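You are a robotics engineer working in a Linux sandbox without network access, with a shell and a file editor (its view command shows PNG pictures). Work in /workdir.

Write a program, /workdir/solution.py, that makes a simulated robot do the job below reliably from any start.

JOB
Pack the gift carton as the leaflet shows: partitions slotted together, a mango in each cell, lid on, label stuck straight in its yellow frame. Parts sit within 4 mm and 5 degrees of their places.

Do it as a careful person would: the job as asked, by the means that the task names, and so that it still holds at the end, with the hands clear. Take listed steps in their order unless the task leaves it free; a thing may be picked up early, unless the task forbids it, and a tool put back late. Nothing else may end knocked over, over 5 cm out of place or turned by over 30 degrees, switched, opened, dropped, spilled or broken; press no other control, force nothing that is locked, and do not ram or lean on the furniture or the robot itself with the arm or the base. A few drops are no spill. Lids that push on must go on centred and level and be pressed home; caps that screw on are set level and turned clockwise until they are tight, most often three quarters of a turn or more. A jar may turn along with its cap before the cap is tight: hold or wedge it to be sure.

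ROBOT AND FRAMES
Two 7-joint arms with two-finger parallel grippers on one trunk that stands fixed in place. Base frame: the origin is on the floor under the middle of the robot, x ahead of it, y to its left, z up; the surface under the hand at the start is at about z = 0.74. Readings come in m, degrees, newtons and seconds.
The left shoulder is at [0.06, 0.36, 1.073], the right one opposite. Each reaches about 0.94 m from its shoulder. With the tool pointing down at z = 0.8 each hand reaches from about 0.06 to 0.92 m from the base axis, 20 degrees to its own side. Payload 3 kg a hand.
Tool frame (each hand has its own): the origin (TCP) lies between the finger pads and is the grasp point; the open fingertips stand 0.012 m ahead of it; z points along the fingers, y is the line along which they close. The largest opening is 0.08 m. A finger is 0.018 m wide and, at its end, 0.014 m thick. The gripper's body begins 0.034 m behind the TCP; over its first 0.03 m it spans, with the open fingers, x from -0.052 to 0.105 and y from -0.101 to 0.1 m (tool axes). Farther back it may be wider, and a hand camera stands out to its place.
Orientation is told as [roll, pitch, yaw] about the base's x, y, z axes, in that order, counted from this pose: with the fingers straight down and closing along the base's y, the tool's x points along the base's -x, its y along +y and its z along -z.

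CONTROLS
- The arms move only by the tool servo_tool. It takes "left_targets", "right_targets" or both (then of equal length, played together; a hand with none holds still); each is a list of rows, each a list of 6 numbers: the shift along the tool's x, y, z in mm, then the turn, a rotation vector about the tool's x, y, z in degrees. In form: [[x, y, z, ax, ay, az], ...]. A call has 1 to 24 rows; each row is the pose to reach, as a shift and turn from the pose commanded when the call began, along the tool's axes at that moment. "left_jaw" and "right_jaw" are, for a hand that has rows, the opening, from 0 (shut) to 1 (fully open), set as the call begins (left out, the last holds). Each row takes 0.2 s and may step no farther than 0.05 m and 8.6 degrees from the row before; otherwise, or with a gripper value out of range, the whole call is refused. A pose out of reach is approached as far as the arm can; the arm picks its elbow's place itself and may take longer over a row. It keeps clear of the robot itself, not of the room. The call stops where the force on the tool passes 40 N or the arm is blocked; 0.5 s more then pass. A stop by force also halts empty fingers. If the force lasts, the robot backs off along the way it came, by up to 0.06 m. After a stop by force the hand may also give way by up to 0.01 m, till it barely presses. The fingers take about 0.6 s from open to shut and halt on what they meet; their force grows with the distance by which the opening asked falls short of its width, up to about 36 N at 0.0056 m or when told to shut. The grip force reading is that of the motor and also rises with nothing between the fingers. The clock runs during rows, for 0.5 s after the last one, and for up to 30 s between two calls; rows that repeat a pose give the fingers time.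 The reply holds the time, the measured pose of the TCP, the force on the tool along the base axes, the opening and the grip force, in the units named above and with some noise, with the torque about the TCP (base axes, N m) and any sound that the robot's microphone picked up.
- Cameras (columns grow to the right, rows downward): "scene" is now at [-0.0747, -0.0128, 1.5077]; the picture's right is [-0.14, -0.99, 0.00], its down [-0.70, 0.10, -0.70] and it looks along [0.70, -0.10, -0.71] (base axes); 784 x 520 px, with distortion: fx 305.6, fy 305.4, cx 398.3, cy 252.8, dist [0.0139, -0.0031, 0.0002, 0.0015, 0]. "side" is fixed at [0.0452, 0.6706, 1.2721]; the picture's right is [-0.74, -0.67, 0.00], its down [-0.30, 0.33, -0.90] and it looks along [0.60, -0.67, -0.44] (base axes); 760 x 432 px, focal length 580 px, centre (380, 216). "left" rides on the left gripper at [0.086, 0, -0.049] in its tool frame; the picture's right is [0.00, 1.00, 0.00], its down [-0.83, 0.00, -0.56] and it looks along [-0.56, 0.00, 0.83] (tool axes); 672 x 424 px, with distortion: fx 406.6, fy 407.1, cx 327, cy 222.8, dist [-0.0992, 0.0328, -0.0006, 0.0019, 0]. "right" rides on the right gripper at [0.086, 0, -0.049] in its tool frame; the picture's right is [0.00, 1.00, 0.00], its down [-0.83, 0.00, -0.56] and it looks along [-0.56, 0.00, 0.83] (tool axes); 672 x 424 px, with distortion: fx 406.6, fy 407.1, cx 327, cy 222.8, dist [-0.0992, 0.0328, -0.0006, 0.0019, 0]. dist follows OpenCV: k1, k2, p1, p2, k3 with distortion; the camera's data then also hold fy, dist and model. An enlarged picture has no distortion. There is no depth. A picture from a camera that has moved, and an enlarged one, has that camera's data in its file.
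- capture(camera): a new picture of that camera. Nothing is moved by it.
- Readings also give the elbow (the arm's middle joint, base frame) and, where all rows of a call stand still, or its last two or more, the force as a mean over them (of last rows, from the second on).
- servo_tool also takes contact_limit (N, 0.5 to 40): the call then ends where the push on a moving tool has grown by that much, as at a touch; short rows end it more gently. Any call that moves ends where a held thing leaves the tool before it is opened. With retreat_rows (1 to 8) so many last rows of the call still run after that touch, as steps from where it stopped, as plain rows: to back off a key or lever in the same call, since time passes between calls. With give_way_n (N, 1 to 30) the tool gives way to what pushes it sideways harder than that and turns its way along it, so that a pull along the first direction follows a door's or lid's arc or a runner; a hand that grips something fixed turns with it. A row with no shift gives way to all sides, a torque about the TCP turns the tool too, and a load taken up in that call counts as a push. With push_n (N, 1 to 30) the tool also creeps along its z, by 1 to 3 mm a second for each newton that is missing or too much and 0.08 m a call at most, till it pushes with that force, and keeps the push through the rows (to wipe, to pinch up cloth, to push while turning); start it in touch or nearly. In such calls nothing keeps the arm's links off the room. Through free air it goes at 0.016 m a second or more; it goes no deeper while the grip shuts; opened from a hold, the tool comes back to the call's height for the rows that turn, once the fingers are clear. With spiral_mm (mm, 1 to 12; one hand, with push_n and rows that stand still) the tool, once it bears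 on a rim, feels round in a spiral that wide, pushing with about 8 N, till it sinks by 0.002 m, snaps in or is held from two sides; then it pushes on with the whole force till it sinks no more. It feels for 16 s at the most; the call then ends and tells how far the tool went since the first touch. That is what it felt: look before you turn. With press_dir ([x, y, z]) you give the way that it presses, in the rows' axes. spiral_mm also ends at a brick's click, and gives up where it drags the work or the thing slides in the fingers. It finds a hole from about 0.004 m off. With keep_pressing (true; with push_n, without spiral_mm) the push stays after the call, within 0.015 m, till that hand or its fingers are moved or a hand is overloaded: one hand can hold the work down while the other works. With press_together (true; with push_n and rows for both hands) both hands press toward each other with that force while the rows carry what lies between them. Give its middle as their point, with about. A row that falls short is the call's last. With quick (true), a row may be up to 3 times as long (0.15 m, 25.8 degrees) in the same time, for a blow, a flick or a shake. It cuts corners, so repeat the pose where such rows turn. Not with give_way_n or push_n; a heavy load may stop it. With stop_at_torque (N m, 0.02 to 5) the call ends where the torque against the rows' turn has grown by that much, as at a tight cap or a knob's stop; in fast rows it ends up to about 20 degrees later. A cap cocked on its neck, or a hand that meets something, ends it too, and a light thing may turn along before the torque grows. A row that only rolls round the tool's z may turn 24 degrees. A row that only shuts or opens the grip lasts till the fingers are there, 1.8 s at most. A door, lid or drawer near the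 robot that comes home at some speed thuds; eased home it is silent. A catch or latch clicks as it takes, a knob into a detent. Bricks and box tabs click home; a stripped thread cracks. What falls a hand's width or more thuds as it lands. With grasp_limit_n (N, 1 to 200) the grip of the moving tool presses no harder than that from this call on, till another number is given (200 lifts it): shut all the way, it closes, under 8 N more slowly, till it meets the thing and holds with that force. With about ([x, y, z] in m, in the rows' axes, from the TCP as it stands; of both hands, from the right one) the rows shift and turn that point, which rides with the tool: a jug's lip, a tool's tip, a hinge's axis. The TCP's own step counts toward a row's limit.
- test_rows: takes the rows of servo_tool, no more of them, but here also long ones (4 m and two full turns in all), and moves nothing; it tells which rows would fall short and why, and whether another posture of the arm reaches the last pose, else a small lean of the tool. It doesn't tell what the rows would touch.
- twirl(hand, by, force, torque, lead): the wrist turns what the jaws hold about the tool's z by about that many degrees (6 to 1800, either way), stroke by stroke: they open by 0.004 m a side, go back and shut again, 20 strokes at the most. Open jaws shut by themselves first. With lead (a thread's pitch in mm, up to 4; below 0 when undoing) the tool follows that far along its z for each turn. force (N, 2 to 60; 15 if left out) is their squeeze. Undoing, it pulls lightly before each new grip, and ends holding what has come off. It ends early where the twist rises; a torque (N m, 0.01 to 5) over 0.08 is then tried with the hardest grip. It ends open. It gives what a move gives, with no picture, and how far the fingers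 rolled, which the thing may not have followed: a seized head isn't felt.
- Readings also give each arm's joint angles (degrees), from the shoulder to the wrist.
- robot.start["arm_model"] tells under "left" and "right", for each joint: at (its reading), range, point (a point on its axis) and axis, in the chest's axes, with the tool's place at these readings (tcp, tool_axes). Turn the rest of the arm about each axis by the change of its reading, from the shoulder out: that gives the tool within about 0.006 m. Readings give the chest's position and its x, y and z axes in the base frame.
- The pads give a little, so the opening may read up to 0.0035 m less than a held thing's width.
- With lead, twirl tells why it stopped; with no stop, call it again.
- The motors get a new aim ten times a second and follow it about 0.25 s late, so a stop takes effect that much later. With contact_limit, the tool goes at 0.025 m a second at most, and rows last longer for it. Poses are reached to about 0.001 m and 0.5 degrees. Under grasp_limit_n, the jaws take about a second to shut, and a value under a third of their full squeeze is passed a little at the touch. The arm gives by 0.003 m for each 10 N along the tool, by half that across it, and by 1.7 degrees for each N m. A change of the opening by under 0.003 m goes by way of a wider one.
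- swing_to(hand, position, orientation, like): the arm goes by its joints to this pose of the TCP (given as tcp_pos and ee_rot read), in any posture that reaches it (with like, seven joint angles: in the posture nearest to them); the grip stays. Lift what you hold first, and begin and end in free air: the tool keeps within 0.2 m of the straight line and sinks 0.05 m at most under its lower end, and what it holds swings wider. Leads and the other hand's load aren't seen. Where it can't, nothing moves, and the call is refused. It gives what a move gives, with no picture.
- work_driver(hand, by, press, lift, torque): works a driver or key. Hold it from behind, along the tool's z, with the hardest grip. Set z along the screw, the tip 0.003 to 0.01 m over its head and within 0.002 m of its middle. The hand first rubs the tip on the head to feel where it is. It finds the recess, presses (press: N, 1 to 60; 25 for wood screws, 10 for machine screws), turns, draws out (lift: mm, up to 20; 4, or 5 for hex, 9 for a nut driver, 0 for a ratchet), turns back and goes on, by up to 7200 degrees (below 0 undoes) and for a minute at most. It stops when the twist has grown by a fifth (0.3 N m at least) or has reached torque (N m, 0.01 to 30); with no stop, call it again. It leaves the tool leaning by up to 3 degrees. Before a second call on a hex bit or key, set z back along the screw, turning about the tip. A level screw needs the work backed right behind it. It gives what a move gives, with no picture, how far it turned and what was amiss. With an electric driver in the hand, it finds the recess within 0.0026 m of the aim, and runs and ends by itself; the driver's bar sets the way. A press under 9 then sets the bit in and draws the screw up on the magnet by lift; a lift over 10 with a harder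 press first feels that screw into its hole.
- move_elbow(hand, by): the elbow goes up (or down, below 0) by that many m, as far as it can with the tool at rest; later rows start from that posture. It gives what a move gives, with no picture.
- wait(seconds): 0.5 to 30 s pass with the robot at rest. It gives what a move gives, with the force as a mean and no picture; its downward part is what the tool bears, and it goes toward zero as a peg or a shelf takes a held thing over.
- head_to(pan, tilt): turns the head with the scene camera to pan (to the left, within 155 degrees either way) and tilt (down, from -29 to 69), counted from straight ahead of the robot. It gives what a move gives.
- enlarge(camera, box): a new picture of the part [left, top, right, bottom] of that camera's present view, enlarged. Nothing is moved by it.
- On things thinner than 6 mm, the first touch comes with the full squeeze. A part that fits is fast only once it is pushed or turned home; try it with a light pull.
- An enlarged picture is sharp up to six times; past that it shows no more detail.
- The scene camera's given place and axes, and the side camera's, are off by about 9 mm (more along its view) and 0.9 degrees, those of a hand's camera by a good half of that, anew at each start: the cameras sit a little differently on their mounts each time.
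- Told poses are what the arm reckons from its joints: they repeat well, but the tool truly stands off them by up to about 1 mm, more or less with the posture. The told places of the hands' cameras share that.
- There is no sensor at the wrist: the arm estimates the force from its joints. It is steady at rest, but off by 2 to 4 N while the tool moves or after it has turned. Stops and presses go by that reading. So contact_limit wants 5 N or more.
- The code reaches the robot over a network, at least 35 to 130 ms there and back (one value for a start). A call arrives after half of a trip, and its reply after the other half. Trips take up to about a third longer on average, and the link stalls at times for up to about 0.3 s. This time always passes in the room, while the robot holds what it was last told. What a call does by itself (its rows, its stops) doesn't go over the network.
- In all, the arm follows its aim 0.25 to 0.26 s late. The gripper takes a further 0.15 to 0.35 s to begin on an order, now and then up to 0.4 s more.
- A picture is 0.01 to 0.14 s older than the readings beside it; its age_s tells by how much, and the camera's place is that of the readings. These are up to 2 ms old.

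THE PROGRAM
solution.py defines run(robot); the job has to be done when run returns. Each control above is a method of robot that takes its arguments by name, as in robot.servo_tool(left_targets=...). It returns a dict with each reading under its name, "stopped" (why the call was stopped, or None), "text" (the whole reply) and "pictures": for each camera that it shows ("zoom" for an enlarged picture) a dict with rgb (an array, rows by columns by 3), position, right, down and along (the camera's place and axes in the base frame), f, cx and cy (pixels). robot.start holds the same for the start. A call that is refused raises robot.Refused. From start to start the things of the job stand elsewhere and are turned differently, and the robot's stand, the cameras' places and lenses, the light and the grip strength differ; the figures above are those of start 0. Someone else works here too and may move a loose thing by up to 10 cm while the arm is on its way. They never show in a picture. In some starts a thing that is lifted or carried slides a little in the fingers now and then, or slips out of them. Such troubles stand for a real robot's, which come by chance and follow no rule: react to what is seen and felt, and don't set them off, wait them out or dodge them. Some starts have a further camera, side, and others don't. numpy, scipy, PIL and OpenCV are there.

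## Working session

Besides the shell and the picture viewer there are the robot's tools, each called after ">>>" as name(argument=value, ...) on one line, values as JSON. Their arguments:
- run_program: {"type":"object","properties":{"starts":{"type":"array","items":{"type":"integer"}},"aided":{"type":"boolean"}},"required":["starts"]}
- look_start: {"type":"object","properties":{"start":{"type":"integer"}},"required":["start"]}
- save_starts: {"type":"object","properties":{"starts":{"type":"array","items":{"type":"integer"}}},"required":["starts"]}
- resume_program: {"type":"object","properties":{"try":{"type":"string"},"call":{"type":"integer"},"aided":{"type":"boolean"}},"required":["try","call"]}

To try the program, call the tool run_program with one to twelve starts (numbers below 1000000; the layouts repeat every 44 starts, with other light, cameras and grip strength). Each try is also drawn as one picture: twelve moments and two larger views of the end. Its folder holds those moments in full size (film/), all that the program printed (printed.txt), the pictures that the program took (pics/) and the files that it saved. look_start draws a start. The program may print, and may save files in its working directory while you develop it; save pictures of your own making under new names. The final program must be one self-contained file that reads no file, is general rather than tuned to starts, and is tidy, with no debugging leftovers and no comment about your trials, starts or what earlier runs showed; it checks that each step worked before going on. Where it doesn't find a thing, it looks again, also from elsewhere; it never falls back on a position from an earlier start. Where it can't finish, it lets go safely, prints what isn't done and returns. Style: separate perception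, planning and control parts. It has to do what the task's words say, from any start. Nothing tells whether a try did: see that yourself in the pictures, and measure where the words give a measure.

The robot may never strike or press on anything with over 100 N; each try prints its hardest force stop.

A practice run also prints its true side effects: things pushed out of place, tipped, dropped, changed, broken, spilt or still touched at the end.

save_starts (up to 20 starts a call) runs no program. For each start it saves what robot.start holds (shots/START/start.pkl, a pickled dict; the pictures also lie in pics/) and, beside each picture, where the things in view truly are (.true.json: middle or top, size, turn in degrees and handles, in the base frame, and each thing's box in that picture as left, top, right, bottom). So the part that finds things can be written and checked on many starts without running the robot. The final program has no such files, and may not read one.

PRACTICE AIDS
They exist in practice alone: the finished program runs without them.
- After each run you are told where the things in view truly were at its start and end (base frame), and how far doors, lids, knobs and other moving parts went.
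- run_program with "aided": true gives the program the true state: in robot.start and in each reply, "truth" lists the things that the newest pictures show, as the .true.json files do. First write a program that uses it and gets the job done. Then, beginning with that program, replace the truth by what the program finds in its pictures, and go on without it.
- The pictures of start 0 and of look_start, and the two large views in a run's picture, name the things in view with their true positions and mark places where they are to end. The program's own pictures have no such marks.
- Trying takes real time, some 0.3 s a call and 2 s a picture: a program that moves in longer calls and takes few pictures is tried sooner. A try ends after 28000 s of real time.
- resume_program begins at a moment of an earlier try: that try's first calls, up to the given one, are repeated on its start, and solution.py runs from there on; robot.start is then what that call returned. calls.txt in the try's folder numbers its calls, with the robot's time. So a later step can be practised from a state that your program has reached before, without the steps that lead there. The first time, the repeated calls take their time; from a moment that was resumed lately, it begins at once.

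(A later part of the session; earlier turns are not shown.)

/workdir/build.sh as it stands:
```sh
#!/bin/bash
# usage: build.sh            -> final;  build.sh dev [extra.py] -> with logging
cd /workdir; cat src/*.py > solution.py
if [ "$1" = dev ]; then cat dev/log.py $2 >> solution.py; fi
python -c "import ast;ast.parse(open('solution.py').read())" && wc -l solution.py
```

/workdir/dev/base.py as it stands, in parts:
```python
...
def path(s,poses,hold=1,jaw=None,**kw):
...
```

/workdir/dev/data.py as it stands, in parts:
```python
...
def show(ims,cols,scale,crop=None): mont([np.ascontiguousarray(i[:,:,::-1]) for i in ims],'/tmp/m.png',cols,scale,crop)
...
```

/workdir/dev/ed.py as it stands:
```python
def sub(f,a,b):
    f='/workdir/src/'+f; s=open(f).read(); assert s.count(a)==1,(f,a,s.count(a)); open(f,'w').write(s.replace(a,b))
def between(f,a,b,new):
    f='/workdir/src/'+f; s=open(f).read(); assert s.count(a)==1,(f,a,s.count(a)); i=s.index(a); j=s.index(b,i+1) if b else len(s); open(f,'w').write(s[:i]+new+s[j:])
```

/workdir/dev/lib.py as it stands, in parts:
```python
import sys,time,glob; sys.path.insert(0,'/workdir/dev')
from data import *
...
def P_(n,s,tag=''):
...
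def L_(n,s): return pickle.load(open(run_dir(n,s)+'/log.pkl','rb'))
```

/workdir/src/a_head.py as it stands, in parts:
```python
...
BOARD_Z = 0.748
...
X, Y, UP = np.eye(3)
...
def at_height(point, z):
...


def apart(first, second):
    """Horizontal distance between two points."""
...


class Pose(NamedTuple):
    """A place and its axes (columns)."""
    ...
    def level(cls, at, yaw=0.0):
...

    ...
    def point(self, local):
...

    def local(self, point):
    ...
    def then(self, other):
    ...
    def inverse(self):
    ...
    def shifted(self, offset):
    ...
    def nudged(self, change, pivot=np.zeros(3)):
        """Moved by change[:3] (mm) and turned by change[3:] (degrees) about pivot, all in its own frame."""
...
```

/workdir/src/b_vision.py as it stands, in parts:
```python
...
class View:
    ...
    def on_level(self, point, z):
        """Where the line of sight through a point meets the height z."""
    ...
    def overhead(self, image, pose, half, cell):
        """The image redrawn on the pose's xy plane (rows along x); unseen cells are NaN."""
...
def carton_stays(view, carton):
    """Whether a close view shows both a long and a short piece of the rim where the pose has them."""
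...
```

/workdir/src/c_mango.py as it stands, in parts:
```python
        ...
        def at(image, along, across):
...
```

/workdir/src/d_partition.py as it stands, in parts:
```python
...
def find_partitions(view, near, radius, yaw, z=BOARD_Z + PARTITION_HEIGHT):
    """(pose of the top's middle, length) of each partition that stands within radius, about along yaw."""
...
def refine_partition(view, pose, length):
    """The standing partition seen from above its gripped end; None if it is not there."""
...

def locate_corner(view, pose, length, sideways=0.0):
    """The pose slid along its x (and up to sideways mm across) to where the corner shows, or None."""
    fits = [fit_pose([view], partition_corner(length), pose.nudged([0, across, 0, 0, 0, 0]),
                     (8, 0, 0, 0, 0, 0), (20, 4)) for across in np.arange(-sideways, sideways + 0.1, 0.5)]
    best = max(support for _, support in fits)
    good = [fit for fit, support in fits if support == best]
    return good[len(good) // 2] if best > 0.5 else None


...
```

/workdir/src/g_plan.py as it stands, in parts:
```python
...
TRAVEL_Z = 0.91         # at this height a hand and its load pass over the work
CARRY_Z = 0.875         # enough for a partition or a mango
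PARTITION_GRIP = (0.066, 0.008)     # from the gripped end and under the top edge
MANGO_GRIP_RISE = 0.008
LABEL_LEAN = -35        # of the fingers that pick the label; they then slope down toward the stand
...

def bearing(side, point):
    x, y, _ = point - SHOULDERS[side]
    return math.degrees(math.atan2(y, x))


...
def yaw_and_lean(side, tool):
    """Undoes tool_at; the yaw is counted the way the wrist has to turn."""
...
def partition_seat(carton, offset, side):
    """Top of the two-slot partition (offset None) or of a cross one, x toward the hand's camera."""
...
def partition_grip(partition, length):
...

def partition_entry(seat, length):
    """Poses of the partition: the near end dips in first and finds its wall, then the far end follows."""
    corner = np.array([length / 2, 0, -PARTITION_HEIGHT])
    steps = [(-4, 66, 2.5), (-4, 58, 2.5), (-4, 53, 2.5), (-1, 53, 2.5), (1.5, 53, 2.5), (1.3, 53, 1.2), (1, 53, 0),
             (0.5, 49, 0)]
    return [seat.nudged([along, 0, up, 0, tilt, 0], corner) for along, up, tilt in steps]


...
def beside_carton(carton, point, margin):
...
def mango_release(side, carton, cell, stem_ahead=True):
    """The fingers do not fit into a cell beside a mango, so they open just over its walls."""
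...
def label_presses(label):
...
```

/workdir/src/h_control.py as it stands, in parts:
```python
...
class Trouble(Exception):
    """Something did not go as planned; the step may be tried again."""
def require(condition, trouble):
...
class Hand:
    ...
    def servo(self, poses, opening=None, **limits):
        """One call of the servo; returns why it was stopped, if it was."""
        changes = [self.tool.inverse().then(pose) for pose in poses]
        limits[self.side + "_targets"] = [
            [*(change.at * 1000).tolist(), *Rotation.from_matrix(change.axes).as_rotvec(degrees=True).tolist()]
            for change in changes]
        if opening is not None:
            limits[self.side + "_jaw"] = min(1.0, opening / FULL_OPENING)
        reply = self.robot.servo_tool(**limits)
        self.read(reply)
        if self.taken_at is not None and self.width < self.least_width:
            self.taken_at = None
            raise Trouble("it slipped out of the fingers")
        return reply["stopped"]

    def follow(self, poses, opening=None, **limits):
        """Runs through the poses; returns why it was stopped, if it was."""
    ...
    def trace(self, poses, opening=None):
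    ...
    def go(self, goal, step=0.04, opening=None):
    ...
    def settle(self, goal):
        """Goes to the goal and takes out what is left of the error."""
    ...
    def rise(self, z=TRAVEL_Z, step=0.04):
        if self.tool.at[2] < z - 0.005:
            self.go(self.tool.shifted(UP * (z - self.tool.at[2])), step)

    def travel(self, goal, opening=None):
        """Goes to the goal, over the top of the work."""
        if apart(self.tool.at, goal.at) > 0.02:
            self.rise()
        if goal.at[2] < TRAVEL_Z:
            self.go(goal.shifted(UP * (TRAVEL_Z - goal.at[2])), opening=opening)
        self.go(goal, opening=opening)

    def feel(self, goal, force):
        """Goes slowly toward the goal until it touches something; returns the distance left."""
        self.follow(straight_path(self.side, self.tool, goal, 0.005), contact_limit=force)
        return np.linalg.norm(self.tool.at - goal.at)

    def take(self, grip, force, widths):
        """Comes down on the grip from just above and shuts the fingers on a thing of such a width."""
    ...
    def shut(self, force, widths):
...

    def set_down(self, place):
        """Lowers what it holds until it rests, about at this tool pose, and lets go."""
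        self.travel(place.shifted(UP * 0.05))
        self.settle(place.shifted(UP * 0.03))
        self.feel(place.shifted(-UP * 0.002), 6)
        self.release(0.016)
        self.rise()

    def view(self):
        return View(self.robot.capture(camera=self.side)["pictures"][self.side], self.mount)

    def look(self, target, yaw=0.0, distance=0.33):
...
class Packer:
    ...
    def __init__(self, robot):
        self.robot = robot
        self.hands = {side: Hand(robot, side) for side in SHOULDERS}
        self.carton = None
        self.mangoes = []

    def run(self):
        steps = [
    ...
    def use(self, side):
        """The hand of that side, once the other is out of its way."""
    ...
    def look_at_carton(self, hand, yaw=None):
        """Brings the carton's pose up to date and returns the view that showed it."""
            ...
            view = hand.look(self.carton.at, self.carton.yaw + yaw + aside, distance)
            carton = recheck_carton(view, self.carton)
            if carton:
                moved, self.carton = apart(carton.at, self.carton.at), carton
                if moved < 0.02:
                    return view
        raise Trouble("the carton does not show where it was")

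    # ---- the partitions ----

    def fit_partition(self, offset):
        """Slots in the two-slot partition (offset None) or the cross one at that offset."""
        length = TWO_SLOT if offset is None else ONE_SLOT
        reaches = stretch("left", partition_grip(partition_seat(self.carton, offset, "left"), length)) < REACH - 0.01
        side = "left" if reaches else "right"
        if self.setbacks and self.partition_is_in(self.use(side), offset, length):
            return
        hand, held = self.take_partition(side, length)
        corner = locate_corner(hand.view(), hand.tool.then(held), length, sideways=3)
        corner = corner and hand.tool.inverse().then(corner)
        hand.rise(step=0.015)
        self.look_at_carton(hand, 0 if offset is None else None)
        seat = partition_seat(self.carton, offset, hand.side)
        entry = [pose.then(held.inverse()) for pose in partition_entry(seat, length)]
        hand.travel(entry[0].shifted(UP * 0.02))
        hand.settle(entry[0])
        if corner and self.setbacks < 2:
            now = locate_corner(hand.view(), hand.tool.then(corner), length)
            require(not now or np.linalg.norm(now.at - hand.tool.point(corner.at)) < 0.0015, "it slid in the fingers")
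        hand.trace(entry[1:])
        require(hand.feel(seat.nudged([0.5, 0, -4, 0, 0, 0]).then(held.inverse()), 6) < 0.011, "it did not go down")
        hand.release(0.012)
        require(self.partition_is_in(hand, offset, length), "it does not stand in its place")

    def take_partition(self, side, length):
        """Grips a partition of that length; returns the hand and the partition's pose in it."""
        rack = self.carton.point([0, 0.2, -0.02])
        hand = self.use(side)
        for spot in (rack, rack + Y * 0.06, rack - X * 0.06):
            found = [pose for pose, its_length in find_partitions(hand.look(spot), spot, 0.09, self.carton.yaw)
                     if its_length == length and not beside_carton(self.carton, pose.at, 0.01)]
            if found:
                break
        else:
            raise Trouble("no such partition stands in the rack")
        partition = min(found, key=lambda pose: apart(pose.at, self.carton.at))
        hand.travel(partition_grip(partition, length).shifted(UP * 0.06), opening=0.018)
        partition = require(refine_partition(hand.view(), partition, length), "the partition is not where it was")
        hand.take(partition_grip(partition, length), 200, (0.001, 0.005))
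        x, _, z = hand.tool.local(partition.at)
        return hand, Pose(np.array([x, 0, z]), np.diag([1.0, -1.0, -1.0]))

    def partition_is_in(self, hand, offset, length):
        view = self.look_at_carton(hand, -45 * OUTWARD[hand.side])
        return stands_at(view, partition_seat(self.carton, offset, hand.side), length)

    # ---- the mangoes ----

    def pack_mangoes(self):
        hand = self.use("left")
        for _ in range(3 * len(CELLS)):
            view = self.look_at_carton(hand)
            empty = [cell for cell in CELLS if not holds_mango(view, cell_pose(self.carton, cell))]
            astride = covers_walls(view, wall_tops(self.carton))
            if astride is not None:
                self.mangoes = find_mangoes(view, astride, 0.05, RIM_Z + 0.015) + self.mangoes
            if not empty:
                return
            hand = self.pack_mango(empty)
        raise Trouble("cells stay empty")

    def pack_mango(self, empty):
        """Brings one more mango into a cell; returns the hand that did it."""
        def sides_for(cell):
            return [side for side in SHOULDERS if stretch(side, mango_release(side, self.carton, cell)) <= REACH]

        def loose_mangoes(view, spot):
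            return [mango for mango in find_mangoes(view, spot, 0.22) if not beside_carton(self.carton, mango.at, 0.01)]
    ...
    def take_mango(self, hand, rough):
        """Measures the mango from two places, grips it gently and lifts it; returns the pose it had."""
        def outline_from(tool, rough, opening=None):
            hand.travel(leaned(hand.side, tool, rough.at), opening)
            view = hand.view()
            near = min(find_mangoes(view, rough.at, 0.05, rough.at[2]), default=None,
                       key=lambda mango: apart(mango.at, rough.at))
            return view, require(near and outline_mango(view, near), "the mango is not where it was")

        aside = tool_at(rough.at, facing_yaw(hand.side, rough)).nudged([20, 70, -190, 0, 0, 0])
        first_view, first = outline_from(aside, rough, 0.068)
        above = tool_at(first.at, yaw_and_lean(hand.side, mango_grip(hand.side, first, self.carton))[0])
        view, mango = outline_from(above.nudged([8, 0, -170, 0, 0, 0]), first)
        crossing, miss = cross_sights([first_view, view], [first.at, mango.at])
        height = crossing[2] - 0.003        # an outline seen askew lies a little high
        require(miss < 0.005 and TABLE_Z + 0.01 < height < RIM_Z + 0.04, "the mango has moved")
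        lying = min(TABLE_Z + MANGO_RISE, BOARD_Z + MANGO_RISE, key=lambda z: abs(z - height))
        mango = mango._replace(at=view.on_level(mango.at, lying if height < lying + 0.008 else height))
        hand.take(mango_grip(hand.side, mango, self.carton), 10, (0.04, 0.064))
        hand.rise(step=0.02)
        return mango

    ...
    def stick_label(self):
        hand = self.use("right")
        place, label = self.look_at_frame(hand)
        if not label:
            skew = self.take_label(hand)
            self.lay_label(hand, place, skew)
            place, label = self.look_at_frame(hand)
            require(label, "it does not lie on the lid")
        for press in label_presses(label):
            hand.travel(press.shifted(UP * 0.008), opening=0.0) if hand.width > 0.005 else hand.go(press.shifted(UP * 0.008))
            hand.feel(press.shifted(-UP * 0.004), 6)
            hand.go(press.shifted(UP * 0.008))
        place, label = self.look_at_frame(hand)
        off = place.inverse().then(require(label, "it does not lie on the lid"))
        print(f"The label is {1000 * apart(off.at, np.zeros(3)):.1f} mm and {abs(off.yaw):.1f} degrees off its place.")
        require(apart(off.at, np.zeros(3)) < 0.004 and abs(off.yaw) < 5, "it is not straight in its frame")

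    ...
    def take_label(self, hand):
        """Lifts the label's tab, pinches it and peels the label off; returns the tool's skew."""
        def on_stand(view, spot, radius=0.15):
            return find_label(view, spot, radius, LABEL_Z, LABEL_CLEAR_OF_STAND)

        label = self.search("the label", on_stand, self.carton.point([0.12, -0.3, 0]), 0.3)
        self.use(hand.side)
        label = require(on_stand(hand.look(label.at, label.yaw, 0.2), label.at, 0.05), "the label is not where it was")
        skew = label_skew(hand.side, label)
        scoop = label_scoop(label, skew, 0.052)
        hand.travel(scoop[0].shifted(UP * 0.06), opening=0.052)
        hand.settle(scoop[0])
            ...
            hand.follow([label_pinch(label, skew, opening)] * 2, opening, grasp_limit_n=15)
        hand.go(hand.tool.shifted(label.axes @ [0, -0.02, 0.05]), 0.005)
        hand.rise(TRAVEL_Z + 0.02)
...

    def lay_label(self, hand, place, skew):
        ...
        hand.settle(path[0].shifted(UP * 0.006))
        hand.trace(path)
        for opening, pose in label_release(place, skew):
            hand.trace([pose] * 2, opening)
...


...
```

```bash
cd /workdir && python - <<'E'
import sys; sys.path.insert(0,'/workdir/dev')
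from ed import *
f='h_control.py'
sub(f,'''        if self.taken_at is not None and self.width < self.least_width:
            self.taken_at = None
            raise Trouble("it slipped out of the fingers")
''','''        if self.taken_at is not None and (self.width < self.least_width or "left the tool" in str(reply["stopped"])):
            self.release(0.012)
            raise Trouble("it slipped out of the fingers")
''')
between(f,'    def travel(self, goal, opening=None):','    def feel(','''    def travel(self, goal, opening=None, height=TRAVEL_Z):
        """Goes to the goal, over the top of the work."""
        if apart(self.tool.at, goal.at) > 0.02:
            self.rise(height)
        if goal.at[2] < height:
            self.go(lifted(goal, height), opening=opening)
        self.go(goal, opening=opening)

''')
sub(f,'self.go(self.tool.shifted(UP * (z - self.tool.at[2])), step)','self.go(lifted(self.tool, z), step)')
between(f,'    def set_down(self, place):','    def view(self):','''    def lower(self, place):
        """Lowers what it holds until it rests, about at this tool pose."""
        self.travel(place.shifted(UP * 0.03), height=CARRY_Z)
        self.feel(place.shifted(-UP * 0.012), 6)

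    def set_down(self, place):
        self.lower(place)
        self.release(0.016)
        self.rise()

''')
sub('g_plan.py','def bearing(side, point):','''def lifted(pose, z):
    return pose._replace(at=at_height(pose.at, z))


def bearing(side, point):''')
sub(f,'''        self.mangoes = []

    def run(self):''','''        self.lid = None
        self.lane = None            # a free strip of the board beside the rack
        self.mangoes = []           # seen, but not packed yet
        self.setbacks = 0           # in the present step

    def run(self):''')
sub(f,'''    # ---- the partitions ----
''','''    def carry_over_carton(self, hand, goal):
        """Brings the load, low down, over the tool pose goal(), and sees that the carton has not moved."""
        hand.travel(lifted(goal().nudged([20, 0, 0, 0, 0, 0]), CARRY_Z + 0.015), height=CARRY_Z)
        if not carton_stays(hand.view(), self.carton):
            self.look_at_carton(hand, yaw_and_lean(hand.side, hand.tool)[0] - self.carton.yaw)
            hand.travel(lifted(goal(), CARRY_Z), height=CARRY_Z)

    # ---- the partitions ----
''')
between(f,'''        if self.setbacks and self.partition_is_in(''','    def partition_is_in(','''        hand = self.use(side)
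        if self.setbacks and self.partition_is_in(hand, offset, length):
            return
        held = self.take_partition(hand, length)
        for _ in range(4):
            if self.slot_in(hand, held, offset, length):
                hand.release(0.012)
                require(self.partition_is_in(hand, offset, length), "it does not stand in its place")
                return
            held = self.square_partition(hand, length)
        raise Trouble("it does not go down")

    def take_partition(self, hand, length):
        """Grips a partition of that length in the rack; returns its pose in the hand."""
        rack = self.carton.point([0, 0.2, -0.02])
        for spot in (rack, rack + Y * 0.06, rack - X * 0.06):
            view = hand.look(spot)
            found = [pose for pose, its_length in find_partitions(view, spot, 0.09, self.carton.yaw)
                     if its_length == length and not beside_carton(self.carton, view.on_level(pose.at, BOARD_Z), 0.01)]
            for rough in sorted(found, key=lambda pose: apart(pose.at, self.carton.at)):
                hand.travel(partition_grip(rough, length).nudged([15, 0, -60, 0, 0, 0]), opening=0.018)
                partition = refine_partition(hand.view(), rough, length)
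                if partition:
                    self.lane = self.lane or partition.shifted(self.carton.axes @ (-0.016 * Y))
                    hand.take(partition_grip(partition, length), 200, PARTITION_WIDTHS)
                    return between_fingers(hand.tool, partition)
        raise Trouble("no such partition stands in the rack")

    def slot_in(self, hand, held, offset, length):
        """Whether the held partition went down to its seat; if not, it is lifted out again."""
        def entry():
            return [pose.then(held.inverse())
                    for pose in partition_entry(partition_seat(self.carton, offset, hand.side), length)]

        hand.rise(CARRY_Z, 0.02)
        self.carry_over_carton(hand, lambda: entry()[0])
        first, *dip, home = entry()
        hand.settle(first)
        if not hand.follow(dip, contact_limit=20) and hand.feel(home, 6) < 0.011:
            return True
        hand.rise(CARRY_Z + 0.02, 0.015)
        return False

    def square_partition(self, hand, length):
        """Lets the held partition settle on the board between loose fingers and grips it anew."""
        hand.lower(partition_grip(self.lane, length))
        hand.release(0.004)
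        hand.go(lifted(hand.tool, partition_grip(self.lane, length).at[2]), 0.005)
        for _ in range(3):
            standing = hand.tool.then(partition_grip(Pose.level(np.zeros(3)), length).inverse())
            partition = locate_corner(hand.view(), standing, length, sideways=4, reach=60)
            if not partition or apart(partition.at, standing.at) < 0.004:
                break
            hand.go(hand.tool.nudged([1000 * hand.tool.local(partition_grip(partition, length).at)[0], 0, 0, 0, 0, 0]), 0.005)
        hand.shut(200, PARTITION_WIDTHS)
        return between_fingers(hand.tool, partition or standing)

''')
sub('g_plan.py','''def partition_entry(seat, length):''','''def between_fingers(tool, partition):
    """The standing partition's pose in the tool's frame, once the pads have centred it."""
    x, _, z = tool.local(partition.at)
    return Pose(np.array([x, 0, z]), np.diag([1.0, -1.0, -1.0]))


def partition_entry(seat, length):''')
sub('g_plan.py','''             (0.5, 49, 0)]''','''             (0.5, 49, 0), (0.5, -4, 0)]''')
sub('g_plan.py','''MANGO_GRIP_RISE = 0.008''','''PARTITION_WIDTHS = (0.001, 0.005)   # what the opening may read with one between the fingers
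MANGO_GRIP_RISE = 0.008''')
sub('d_partition.py','def locate_corner(view, pose, length, sideways=0.0):','def locate_corner(view, pose, length, sideways=0.0, reach=20):')
sub('d_partition.py','(8, 0, 0, 0, 0, 0), (20, 4))','(8, 0, 0, 0, 0, 0), (reach, 4))')
sub(f,'''        self.look_at_carton(hand)
        release = mango_release(side, self.carton, cell, stem > 0)
        hand.travel(release.shifted(UP * 0.04))
''','''        self.carry_over_carton(hand, lambda: mango_release(side, self.carton, cell, stem > 0))
        release = mango_release(side, self.carton, cell, stem > 0)
        hand.go(release.shifted(UP * 0.04))
''')
sub(f,'''        hand.rise(step=0.02)
        return mango''','''        hand.rise(CARRY_Z, 0.02)
        return mango''')
sub(f,'''        hand.go(hand.tool.shifted(label.axes @''','''        hand.taken_at, hand.least_width = hand.tool, -math.inf      # too thin to show in the opening
        hand.go(hand.tool.shifted(label.axes @''')
sub(f,'''        hand.trace(path)
''','''        hand.taken_at = None
        hand.trace(path)
''')
between(f,'        for press in label_presses(label):','            hand.feel(press','''        presses = label_presses(label)
        hand.travel(presses[0].shifted(UP * 0.02), opening=0.0)
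        for press in presses:
            hand.go(press.shifted(UP * 0.008))
''')
E
./build.sh dev
```

```text
1331 solution.py
```

```bash
cd /workdir && python - <<'E'
import sys; sys.path.insert(0,'/workdir/dev')
from ed import *
f='h_control.py'
sub(f,'    def lower(self, place):','    def lower(self, place, force=6):')
sub(f,'self.feel(place.shifted(-UP * 0.012), 6)','self.feel(place.shifted(-UP * 0.012), force)')
sub(f,'hand.lower(partition_grip(self.lane, length))','hand.lower(partition_grip(self.lane, length), 18)')
E
cat > dev/x_square.py <<'E'
def _main(packer):
    take = packer.take_partition; errs = [7, -8, 7]
    def bad(hand, length):
        return take(hand, length).shifted(X * errs.pop(0) / 1000) if errs else take(hand, length)
    packer.take_partition = bad
    packer.pack_mangoes = lambda: 1 / 0
    try: packer.run()
    except ZeroDivisionError: pass
E
./build.sh dev dev/x_square.py
```

```text
1339 solution.py
```

>>> run_program(starts=[10,12], aided=true)

```text
start 10: the program ran to its end; ended at 136 s after 87 calls; force stops 0; side effects: none; picture: runs/027_start10/film.png
truly, at the start (base frame, m): two-slot partition middle [0.695, 0.055, 0.774], turned 0.0 degrees; one-slot partition middle [0.695, 0.09, 0.774], turned 0.0 degrees; one-slot partition middle [0.695, 0.125, 0.774], turned 0.0 degrees; gift mango middle [0.585, 0.195, 0.773], turned 2.0 degrees; gift mango middle [0.586, 0.294, 0.773], turned 175.0 degrees; gift mango middle [0.7, 0.202, 0.772], turned -4.0 degrees; gift mango middle [0.703, 0.285, 0.773], turned 1.0 degrees; gift mango middle [0.821, 0.204, 0.773], turned -178.0 degrees; gift mango middle [0.82, 0.285, 0.773], turned -4.0 degrees; carton lid middle [0.636, -0.444, 0.774],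 turned -100.0 degrees; class label middle [0.847, -0.41, 0.808], turned -90.0 degrees; gift carton middle [0.695, -0.11, 0.779], turned -90.0 degrees; gift carton board middle [0.695, -0.11, 0.774], turned -90.0 degrees; folded orange t-shirt middle [0.694, 0.507, 0.769], turned -89.0 degrees
truly, at the end (base frame, m): two-slot partition middle [0.68, 0.053, 0.763], turned -1.0 degrees; one-slot partition middle [0.695, 0.09, 0.774], turned 0.0 degrees; one-slot partition middle [0.695, 0.125, 0.774], turned 0.0 degrees; gift mango middle [0.585, 0.195, 0.773], turned 2.0 degrees; gift mango middle [0.586, 0.294, 0.773], turned 175.0 degrees; gift mango middle [0.7, 0.202, 0.772], turned -4.0 degrees; gift mango middle [0.703, 0.285, 0.773], turned 1.0 degrees; gift mango middle [0.821, 0.204, 0.773], turned -178.0 degrees; gift mango middle [0.82, 0.285, 0.773], turned -4.0 degrees; carton lid middle [0.636, -0.444, 0.774], turned -100.0 degrees; class label middle [0.847, -0.41, 0.808], turned -90.0 degrees; folded orange t-shirt middle [0.694, 0.507, 0.769], turned -89.0 degrees; folded orange t-shirt middle [0.688, 0.513, 0.75], turned -91.0 degrees
the two-slot partition: it slipped out of the fingers
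the two-slot partition: no such partition stands in the rack
the two-slot partition: no such partition stands in the rack
the two-slot partition: no such partition stands in the rack
the two-slot partition: no such partition stands in the rack
the two-slot partition: no such partition stands in the rack
Not done: the two-slot partition, the far cross partition, the near cross partition, a mango in each cell, the lid, the label

start 12: the program ran to its end; ended at 192 s after 129 calls; force stops 0; side effects: none; picture: runs/027_start12/film.png
truly, at the start (base frame, m): two-slot partition middle [0.695, 0.155, 0.774], turned 0.0 degrees; one-slot partition middle [0.695, 0.19, 0.774], turned 0.0 degrees; one-slot partition middle [0.695, 0.225, 0.774], turned 0.0 degrees; gift mango middle [0.585, 0.295, 0.773], turned 2.0 degrees; gift mango middle [0.586, 0.394, 0.773], turned 175.0 degrees; gift mango middle [0.7, 0.302, 0.772], turned -4.0 degrees; gift mango middle [0.703, 0.385, 0.773], turned 1.0 degrees; gift mango middle [0.821, 0.305, 0.773], turned -178.0 degrees; gift mango middle [0.82, 0.386, 0.773], turned -4.0 degrees; carton lid middle [0.582, -0.379, 0.773], turned 57.0 degrees; class label middle [0.847, -0.31, 0.808], turned -90.0 degrees; folded orange t-shirt middle [0.693, 0.608, 0.769], turned -89.0 degrees; gift carton middle [0.695, -0.01, 0.779], turned -90.0 degrees; folded orange t-shirt middle [0.687, 0.613, 0.75], turned -91.0 degrees; gift carton board middle [0.695, -0.01, 0.774], turned -90.0 degrees
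truly, at the end (base frame, m): two-slot partition middle [0.601, -0.148, 0.778], turned -30.0 degrees; one-slot partition middle [0.698, 0.19, 0.774], turned 0.0 degrees; one-slot partition middle [0.695, 0.225, 0.774], turned 0.0 degrees; gift mango middle [0.585, 0.295, 0.773], turned 2.0 degrees; gift mango middle [0.586, 0.394, 0.773], turned 175.0 degrees; gift mango middle [0.7, 0.302, 0.772], turned -4.0 degrees; gift mango middle [0.703, 0.385, 0.773], turned 1.0 degrees; gift mango middle [0.821, 0.305, 0.773], turned -178.0 degrees; gift mango middle [0.82, 0.386, 0.773], turned -4.0 degrees; carton lid middle [0.559, -0.404, 0.772], turned 60.0 degrees; class label middle [0.847, -0.31, 0.808], turned -90.0 degrees; folded orange t-shirt middle [0.693, 0.608, 0.769], turned -89.0 degrees; folded orange t-shirt middle [0.687, 0.613, 0.75], turned -91.0 degrees
the far cross partition: the carton does not show where it was
the far cross partition: no such partition stands in the rack
the far cross partition: no such partition stands in the rack
the far cross partition: no such partition stands in the rack
the far cross partition: no such partition stands in the rack
the far cross partition: no such partition stands in the rack
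Not done: the far cross partition, the near cross partition, a mango in each cell, the lid, the label
```

```bash
cd /workdir && cat > dev/sl.py <<'E'
from lib import *
def show_log(n,s,a,b,names,side,only=None):
    for i,(tag,r) in enumerate(L_(n,s)):
        if a<=i<=b and 't' in r and (only is None or any(k in tag for k in only)):
            p=np.array(r[side+'_tcp_pos']); out=[]
            for name in names.split(','):
                ts=[t for t in r['truth'] if (name==t['name'] if name=='gift carton' else name in t['name'])]
                t=min(ts,key=lambda t:np.linalg.norm(np.array(t['centre'])-p)) if ts else None
                out.append(t and f"{(np.array(t['centre'])*1000).round().astype(int)} {t['yaw']:.0f} t{t['tilt']}")
            print(i,tag[-26:],f"{r['t']:.0f}",(p*1000).round().astype(int),r[side+'_gripper_width'],np.round(r[side+'_ft_force']).astype(int),(r['stopped'] or '')[:7],*out)
if __name__=='__main__':
    a=sys.argv; show_log(int(a[1]),int(a[2]),int(a[3]),int(a[4]),a[5],a[6],a[7].split(',') if len(a)>7 else None)
E
python dev/sl.py 27 10 28 50 "two-slot,gift carton" left; echo; python dev/sl.py 27 12 32 110 "two-slot,one-slot,gift carton" right slot_in,square,shut | tail -30
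```

```text
28 d/take_partition/travel/go 59 [625  54 910] 0.0185 [0 2 0]  [695  55 774] 0 t0 [ 695 -110  779] -90 t0
29 d/take_partition/travel/go 60 [625  54 852] 0.0185 [-1  2 -1]  [695  55 774] 0 t0 [ 695 -110  779] -90 t0
31 bad/take_partition/take/go 61 [638  55 837] 0.0185 [-1  2  1]  [695  55 774] 0 t0 [ 695 -110  779] -90 t0
32 d/take_partition/take/feel 64 [639  55 792] 0.0185 [ 2  1 -2]  [695  55 774] 0 t0 [ 695 -110  779] -90 t0
33 bad/take_partition/take/go 65 [639  55 792] 0.0185 [ 2  1 -2]  [695  55 774] 0 t0 [ 695 -110  779] -90 t0
34 d/take_partition/take/shut 66 [639  55 792] 0.0026 [ 2  0 -1]  [695  55 774] 0 t0 [ 695 -110  779] -90 t0
35 _partition/slot_in/rise/go 68 [639  55 875] 0.0026 [ 2 -1 -2]  [695  55 857] 0 t0 [ 695 -110  779] -90 t0
36 arry_over_carton/travel/go 70 [ 629 -111  890] 0.0026 [ 1  0 -2]  [ 686 -110  874] 0 t2 [ 695 -110  779] -90 t0
38 artition/slot_in/settle/go 71 [ 648 -110  866] 0.0026 [1 0 0]  [ 705 -110  849] 0 t2 [ 695 -110  779] -90 t0
39 artition/slot_in/settle/go 72 [ 648 -111  865] 0.0026 [1 0 0]  [ 705 -110  849] 0 t2 [ 695 -110  779] -90 t0
40 main/fit_partition/slot_in 75 [ 646 -111  846] 0.0026 [ 1 -2  0]  [ 704 -111  830] 0 t3 [ 695 -110  779] -90 t0
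41 fit_partition/slot_in/feel 77 [ 647 -111  811] 0.0026 [-2  2  2] stopped [ 705 -110  808] 0 t14 [ 695 -110  779] -90 t0
42 _partition/slot_in/rise/go 79 [ 647 -110  894] 0.0026 [-2  2 -1]  [ 705 -109  891] 0 t14 [ 695 -110  779] -90 t0
43 _partition/lower/travel/go 81 [638  38 875] 0.0 [-1  1  0]  [680  53 763] -1 t90 [ 695 -110  779] -90 t0
44 on/lower/travel/go/release 82 [638  38 875] 0.012 [-1  1  1]  [680  53 763] -1 t90 [ 695 -110  779] -90 t0
45 _main/let_go/release 84 [638  38 875] 0.024 [-2  1  0]  [680  53 763] -1 t90 [ 695 -110  779] -90 t0
46 _main/let_go/rise/go 85 [638  38 910] 0.024 [-2  3 -1]  [680  53 763] -1 t90 [ 695 -110  779] -90 t0
47 k_at_carton/look/travel/go 87 [ 639  -55 1047] 0.024 [-3  4 -1]  [680  53 763] -1 t90 [ 695 -110  779] -90 t0
49 e_partition/look/travel/go 89 [ 617   91 1026] 0.024 [-1  1  0]  [680  53 763] -1 t90 [ 695 -110  779] -90 t0

34 d/take_partition/take/shut 59 [ 451 -501 1050] 0.0802 [1 0 1]  [695 155 774] 0 t0 [695 190 774] 0 t0 [695 -10 779] -90 t0
35 _partition/slot_in/rise/go 60 [ 451 -501 1050] 0.0802 [ 1 -1  0]  [694 155 857] 0 t0 [695 190 774] 0 t0 [695 -10 779] -90 t0
36 arry_over_carton/travel/go 62 [ 451 -501 1050] 0.0802 [ 1 -1  0]  [683 -10 874] 0 t2 [695 190 774] 0 t0 [695 -10 779] -90 t0
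38 artition/slot_in/settle/go 64 [ 451 -501 1050] 0.0802 [ 1 -1  0]  [705 -10 849] 0 t3 [695 190 774] 0 t0 [695 -10 779] -90 t0
39 artition/slot_in/settle/go 65 [ 451 -501 1050] 0.0802 [ 2 -1  0]  [704 -10 850] 0 t2 [695 190 774] 0 t0 [695 -10 779] -90 t0
40 main/fit_partition/slot_in 67 [ 451 -501 1050] 0.0802 [ 0 -1 -1]  [702 -11 831] 0 t3 [695 190 774] 0 t0 [695 -10 779] -90 t0
41 fit_partition/slot_in/feel 69 [ 451 -501 1050] 0.0802 [ 0 -2  1] stopped [702 -10 807] 0 t14 [695 190 774] 0 t0 [695 -10 779] -90 t0
42 _partition/slot_in/rise/go 71 [ 451 -501 1050] 0.0802 [ 1 -1  0]  [704 -10 890] 0 t14 [695 190 774] 0 t0 [695 -10 779] -90 t0
43 _partition/lower/travel/go 73 [ 452 -501 1050] 0.0802 [ 1 -1  1]  [697 139 871] 0 t14 [695 190 774] 0 t0 [695 -10 779] -90 t0
44 _partition/lower/travel/go 74 [ 452 -501 1050] 0.0802 [1 0 0]  [697 139 818] 0 t14 [695 190 774] 0 t0 [695 -10 779] -90 t0
45 quare_partition/lower/feel 76 [ 451 -501 1050] 0.0802 [ 0 -1  0] stopped [701 139 792] 0 t8 [695 190 774] 0 t0 [695 -10 779] -90 t0
46 n/square_partition/release 78 [ 451 -501 1050] 0.0802 [-1 -2  0]  [706 139 774] 0 t0 [695 190 774] 0 t0 [695 -10 779] -90 t0
47 tition/square_partition/go 79 [ 451 -501 1050] 0.0802 [ 1 -1  2]  [706 139 774] 0 t0 [695 190 774] 0 t0 [695 -10 779] -90 t0
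49 tition/square_partition/go 80 [ 451 -501 1050] 0.0802 [1 0 1]  [706 139 774] 0 t0 [695 190 774] 0 t0 [695 -10 779] -90 t0
51 tion/square_partition/shut 82 [ 451 -501 1050] 0.0802 [1 0 1]  [706 139 774] 0 t0 [695 190 774] 0 t0 [695 -10 779] -90 t0
52 _partition/slot_in/rise/go 84 [ 451 -501 1050] 0.0802 [ 1 -1  0]  [706 139 856] 0 t0 [695 190 774] 0 t0 [695 -10 779] -90 t0
53 arry_over_carton/travel/go 85 [ 451 -501 1050] 0.0802 [2 0 1]  [677 -10 875] 0 t2 [695 190 774] 0 t0 [695 -10 779] -90 t0
55 artition/slot_in/settle/go 87 [ 451 -501 1050] 0.0802 [1 1 2]  [697  -9 849] 1 t2 [695 190 774] 0 t0 [695 -10 779] -90 t0
56 artition/slot_in/settle/go 88 [ 451 -501 1050] 0.0802 [0 0 2]  [698 -10 849] 0 t3 [695 190 774] 0 t0 [695 -10 779] -90 t0
57 main/fit_partition/slot_in 90 [ 451 -501 1050] 0.0802 [ 2 -1  1]  [694 -10 828] 0 t0 [695 190 774] 0 t0 [693 -10 779] -90 t0
58 fit_partition/slot_in/feel 93 [ 451 -501 1050] 0.0802 [0 0 1] stopped [694 -11 778] 0 t0 [695 190 774] 0 t0 [693 -10 779] -90 t0
71 d/take_partition/take/shut 109 [ 451 -501 1050] 0.0802 [1 0 0]  [694 -11 778] 0 t0 [695 190 775] 0 t0 [693 -10 779] -90 t0
72 _partition/slot_in/rise/go 111 [ 451 -501 1049] 0.0802 [1 0 0]  [694 -11 778] 0 t0 [692 191 839] 0 t14 [693 -10 779] -90 t0
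73 arry_over_carton/travel/go 114 [ 451 -501 1050] 0.0802 [0 0 1]  [ 601 -148  778] -30 t0 [735  18 856] -90 t12 [ 600 -148  779] -120 t0
75 carton/look/travel/rise/go 116 [ 451 -501 1050] 0.0802 [0 0 0]  [ 601 -148  778] -30 t0 [734  18 875] -90 t12 [ 600 -148  779] -120 t0
76 k_at_carton/look/travel/go 117 [ 451 -501 1050] 0.0802 [1 0 1]  [ 601 -148  778] -30 t0 [ 694   24 1011] -90 t14 [ 600 -148  779] -120 t0
78 k_at_carton/look/travel/go 120 [ 451 -501 1050] 0.0802 [0 0 2]  [ 601 -148  778] -30 t0 [ 694   69 1089] -90 t14 None
80 k_at_carton/look/travel/go 124 [ 451 -501 1050] 0.0802 [ 0 -1  0]  [ 601 -148  778] -30 t0 [ 642   50 1088] -50 t14 [ 600 -148  779] -120 t0
```

View /workdir/runs/027_start12/film.png

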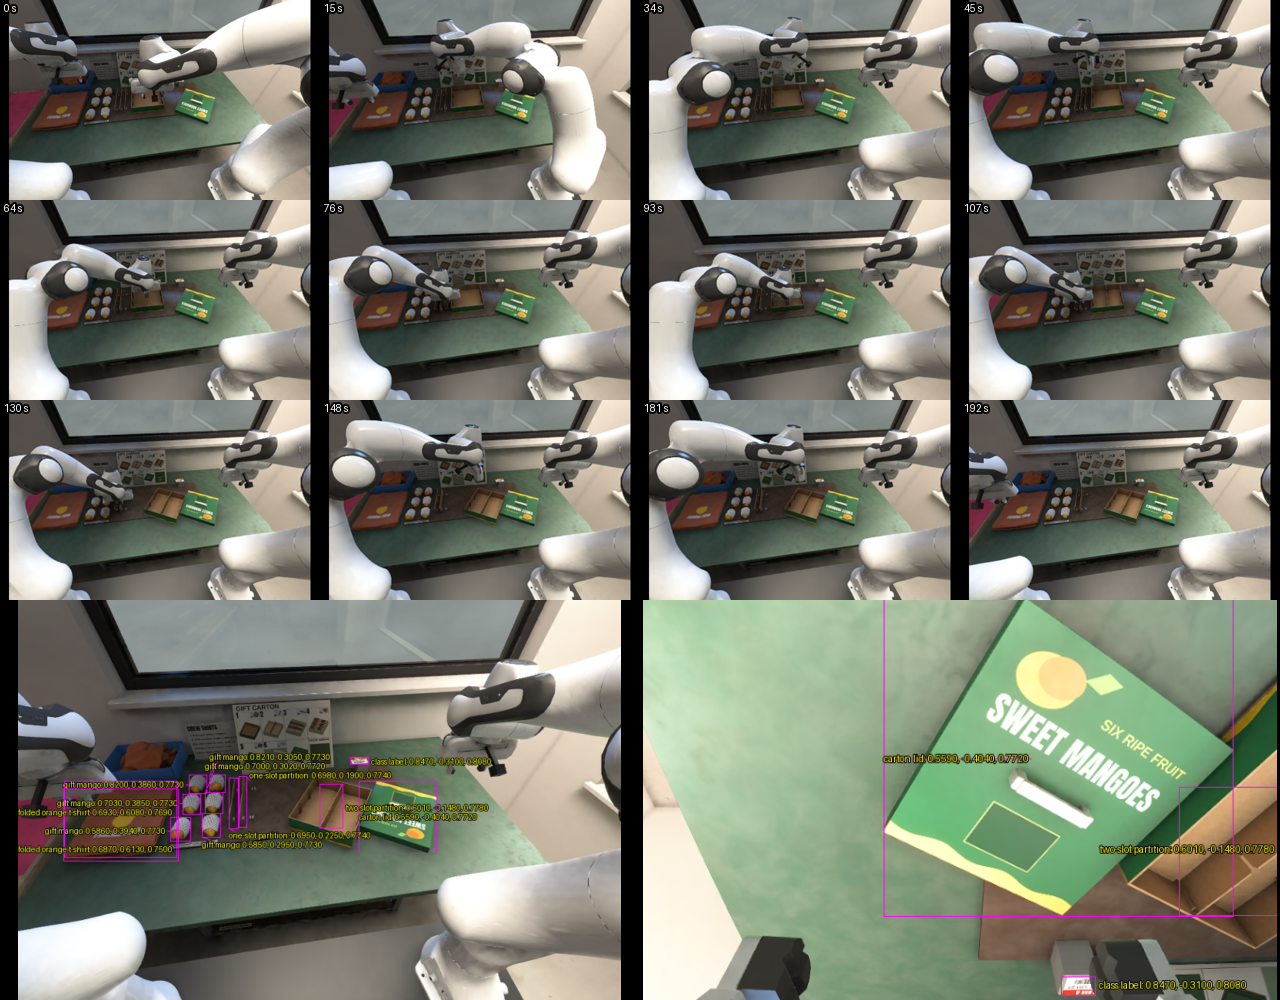

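```bash
cd /workdir && python - <<'E'
import sys; sys.path.insert(0,'dev')
from lib import *
for n,s,ks in ((27,12,range(68,76)),(27,10,range(41,44))):
    L=L_(n,s)
    for i in ks:
        tag,r=L[i]
        if 't' in r:
            t=min([t for t in r['truth'] if 'slot' in t['name']],key=lambda t:np.linalg.norm(np.array(t['centre'])-r['left_tcp_pos']))
            print(i,tag[-20:],r['t'],r['left_tcp_pos'],r['left_ee_rot'],r['left_gripper_width'],r['left_grasp_force'],r['left_ft_force'],r['left_torque'],t['centre'],t['foot_top_z'],r.get('sound'),r['stopped'])
print(L[43][1]['text'][-400:])
P=P_(27,12,'carry_over'); ims=[e['pic']['rgb'] for e in P]
for e in P: print(carton_stays(e['v'],Pose(*e['carton'])))
ims+=[e['pic']['rgb'] for e in P_(27,10,'take_partition/look')[1:2]]
show(ims,2,.8)
E
```

```text
68 ke_partition/take/go 104.5 [0.6471, 0.1899, 0.837] [0.0, -0.1, 0.2] 0.0175 0.0 [-0.6, 0.0, 1.4] [-0.07, -0.32, -0.1] [0.695, 0.19, 0.774] [0.748, 0.8] None None
69 _partition/take/feel 107.3 [0.6477, 0.1902, 0.7922] [0.1, 0.0, -0.3] 0.0175 0.0 [0.5, 1.0, -0.9] [-0.02, 0.01, 0.18] [0.695, 0.19, 0.774] [0.748, 0.8] None None
70 ke_partition/take/go 108.2 [0.6467, 0.1901, 0.7925] [0.1, -0.1, -0.3] 0.0175 0.0 [0.6, 0.5, -0.9] [0.05, 0.01, 0.17] [0.695, 0.19, 0.774] [0.748, 0.8] None None
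71 _partition/take/shut 109.4 [0.6468, 0.1902, 0.792] [0.0, 0.0, 0.2] 0.0027 31.1 [0.3, 1.3, -1.3] [-0.06, -0.06, 0.12] [0.695, 0.19, 0.775] [0.749, 0.801] None None
72 tion/slot_in/rise/go 111.2 [0.6468, 0.1906, 0.8751] [0.0, 0.0, 0.2] 0.0023 30.6 [-0.4, 1.3, -1.1] [0.05, 0.07, 0.04] [0.692, 0.191, 0.839] [0.786, 0.892] None None
73 ver_carton/travel/go 114.4 [0.7348, 0.0648, 0.89] [-0.1, -2.4, -89.9] 0.0023 30.5 [-1.7, 4.1, 0.5] [-0.43, -0.24, -0.01] [0.735, 0.018, 0.856] [0.807, 0.904] None None
75 /look/travel/rise/go 115.5 [0.7343, 0.0647, 0.9095] [-0.1, -2.4, -90.3] 0.0023 30.9 [-1.8, 3.6, -1.0] [-0.51, -0.04, -0.12] [0.734, 0.018, 0.875] [0.827, 0.924] None None
41 rtition/slot_in/feel 77.0 [0.6466, -0.1108, 0.8111] [0.1, -0.1, 0.2] 0.0026 20.5 [-2.0, 2.2, 1.6] [-0.24, -0.16, 0.05] [0.705, -0.11, 0.808] [0.752, 0.863] None stopped in row 9 (left hand): the force on the tool changed by as much as was asked; the commanded pose now lies on the row's line, as far along as the tool got
42 tion/slot_in/rise/go 79.1 [0.6471, -0.1101, 0.8945] [0.1, 0.4, 0.2] 0.0026 19.4 [-2.3, 1.7, -1.2] [-0.17, -0.16, -0.01] [0.705, -0.109, 0.891] [0.836, 0.945] None None
43 tion/lower/travel/go 80.8 [0.6382, 0.0378, 0.8748] [0.0, -0.1, 0.1] 0.0 13.4 [-1.3, 1.0, 0.5] [-0.11, -0.06, -0.04] [0.68, 0.053, 0.763] [0.762, 0.765] None None
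1.5]
right_torque: [-0.13, 0.03, 0.02]
right_gripper_width: 0.0799
right_grasp_force: 0.0
right_joint angles: [-17.7, -21.6, -2.1, 144.7, -0.7, 56.9, -19.5]
right_elbow: [0.021, -0.351, 1.397]
left joints allow a turn about the tool's z of: [270.0, -120.0]
chest position: [0.0, 0.0001, 1.073]
chest axes: [[1.0, 0.0001, 0.0001], [-0.0001, 1.0, 0.0], [-0.0001, 0.0, 1.0]]
head pan, tilt: [-7.9, 44.0]
True
True
False
False
False
False
```

View /tmp/m.png

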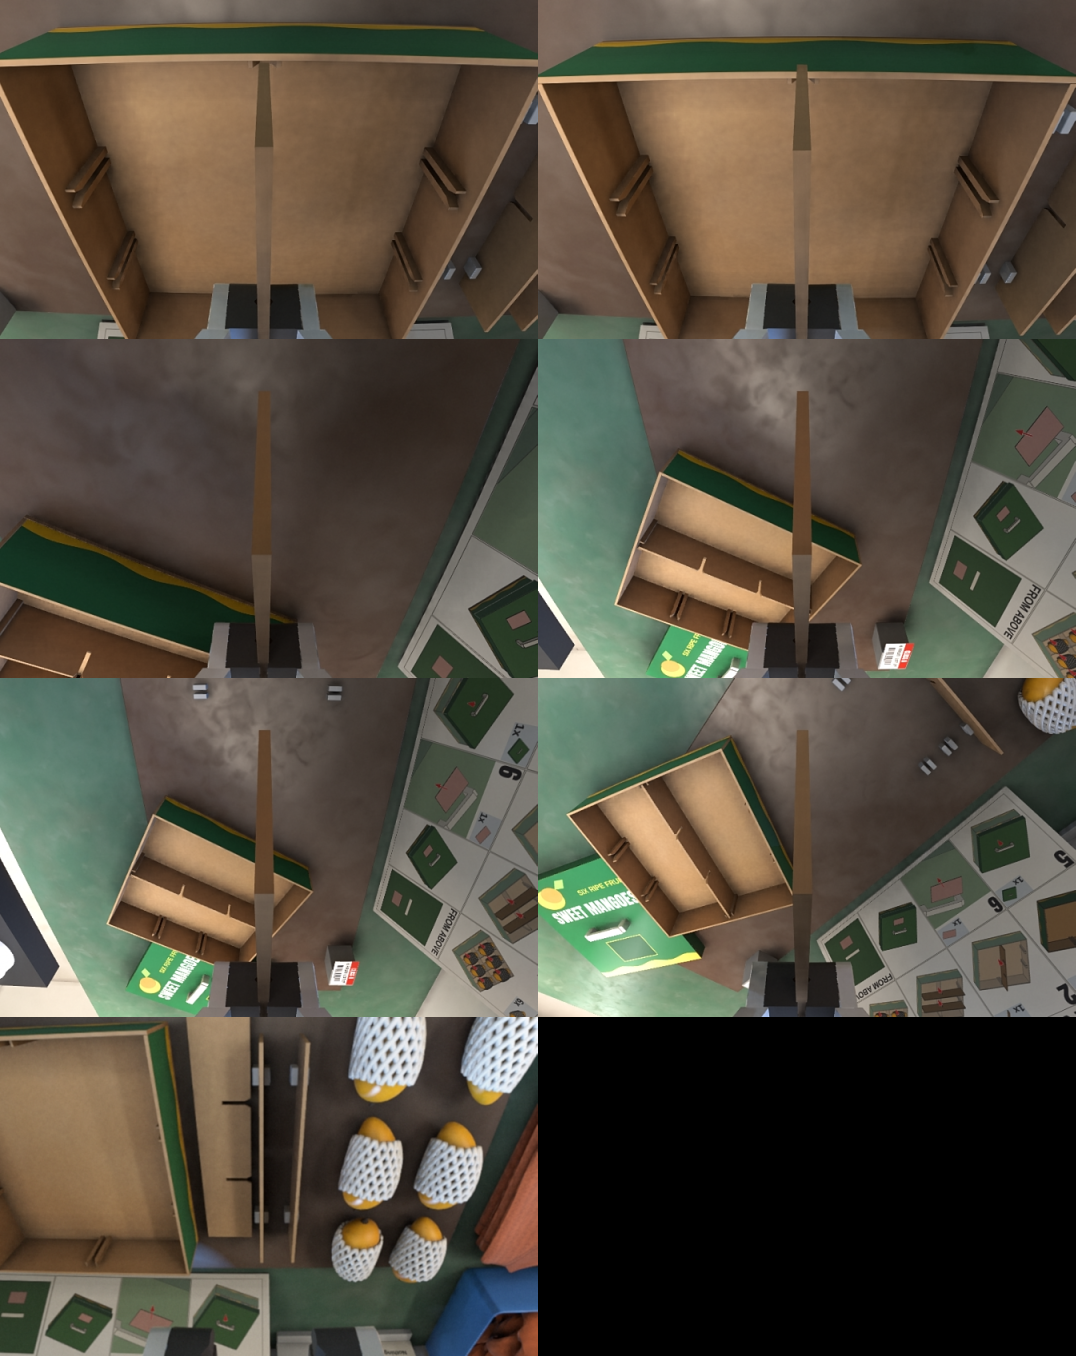

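```bash
cd /workdir && cat >> src/d_partition.py <<'E'


def corner_shows(view, pose, length):
    """Whether the colour changes, one way or the other, where the pose has the partition's corner."""
    line = view.overhead(np.log(view.rgb + 10), pose.then(Pose.level(X * length / 2)), (0.005, 0.0006), 0.0001)
    line = np.nan_to_num(line).mean(1)
    steps = np.linalg.norm(ndimage.gaussian_filter1d(line, 3, 0, order=1) - ndimage.gaussian_filter1d(line, 15, 0, order=1), axis=1)
    return steps[30:-30].max() / 0.106, (np.argmax(steps[30:-30]) - 20) / 10
E
python - <<'E'
import sys; sys.path.insert(0,'dev')
from lib import *
for n,ss in ((22,[1]),(23,range(7,15)),(27,(10,12))):
  for s in ss:
    out=[]
    for e in P_(n,s,'fit_partition'):
        if 0.001<e['w']<0.005:
            tool=Pose(e['p'],e['R']); pose=tool.then(partition_grip(Pose.level(np.zeros(3)),0.23).inverse())
            a,b=corner_shows(e['v'],pose,0.23); c,_=corner_shows(e['v'],pose.nudged([-8,0,0,0,0,0]),0.23)
            out.append(f'{a:.2f}@{b:.1f}/{c:.2f}')
    print(n,s,*out)
E
```

```text
22 1 0.47@-0.6/0.01 0.43@-0.8/0.05 0.71@-0.6/0.02 0.58@0.2/0.01 0.37@0.3/0.03 0.40@0.4/0.03 0.60@-0.5/0.03 0.44@-0.6/0.02 0.52@-0.5/0.02
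23 7 0.59@0.8/0.03 0.44@0.5/0.04 0.58@0.5/0.03 0.64@-0.2/0.02 0.53@0.0/0.02 0.32@0.1/0.04 0.49@-1.0/0.03 0.54@-1.1/0.03 0.39@-1.4/0.03
23 8 0.94@-0.3/0.02 0.56@-0.1/0.03 0.79@0.0/0.02 0.54@0.7/0.04 0.70@0.7/0.03 0.60@0.0/0.04 0.25@0.3/0.02 0.45@0.2/0.03 0.71@0.4/0.02
23 9 0.86@-0.4/0.03 0.55@-0.4/0.05 0.67@-0.2/0.04 0.75@-0.5/0.03 0.47@-0.6/0.04 0.37@-0.7/0.04 0.63@-0.2/0.03 0.41@0.2/0.03 0.42@0.2/0.05
23 10 0.58@-0.3/0.03 0.33@-0.4/0.02 0.59@-0.5/0.04 0.10@-2.0/0.03 0.26@-2.0/0.02 0.84@-0.5/0.03 0.25@-2.0/0.03 0.38@-2.0/0.05 0.05@-1.6/0.15 0.06@1.4/0.02 0.03@0.6/0.06 0.03@-0.1/0.02 0.05@1.5/0.04 0.02@-1.6/0.02 0.03@-1.6/0.10 0.05@-0.6/0.03
23 11 0.90@-0.4/0.03 0.95@-0.2/0.03 1.34@0.0/0.04 0.90@-0.1/0.04 0.71@-0.3/0.05 0.79@-0.3/0.05 0.53@-0.7/0.04 0.85@-0.5/0.03 0.87@-0.5/0.07
23 12 0.20@-0.4/0.02 0.38@-0.3/0.03 0.42@-0.5/0.01 0.68@-0.7/0.02 0.69@-1.1/0.02
23 13 0.34@-0.2/0.05
23 14 0.57@-0.5/0.02 0.73@-0.2/0.03 1.00@-0.3/0.01 0.55@0.0/0.03 0.64@0.6/0.03 0.50@0.5/0.03 0.41@-0.4/0.03 0.62@-0.4/0.03 0.53@-0.2/0.04
27 10 0.82@0.8/0.02
27 12 0.51@0.3/0.02 0.62@-0.2/0.03 0.02@-1.9/0.03 0.03@-0.4/0.02 0.02@0.2/0.02 0.03@-0.1/0.02
```

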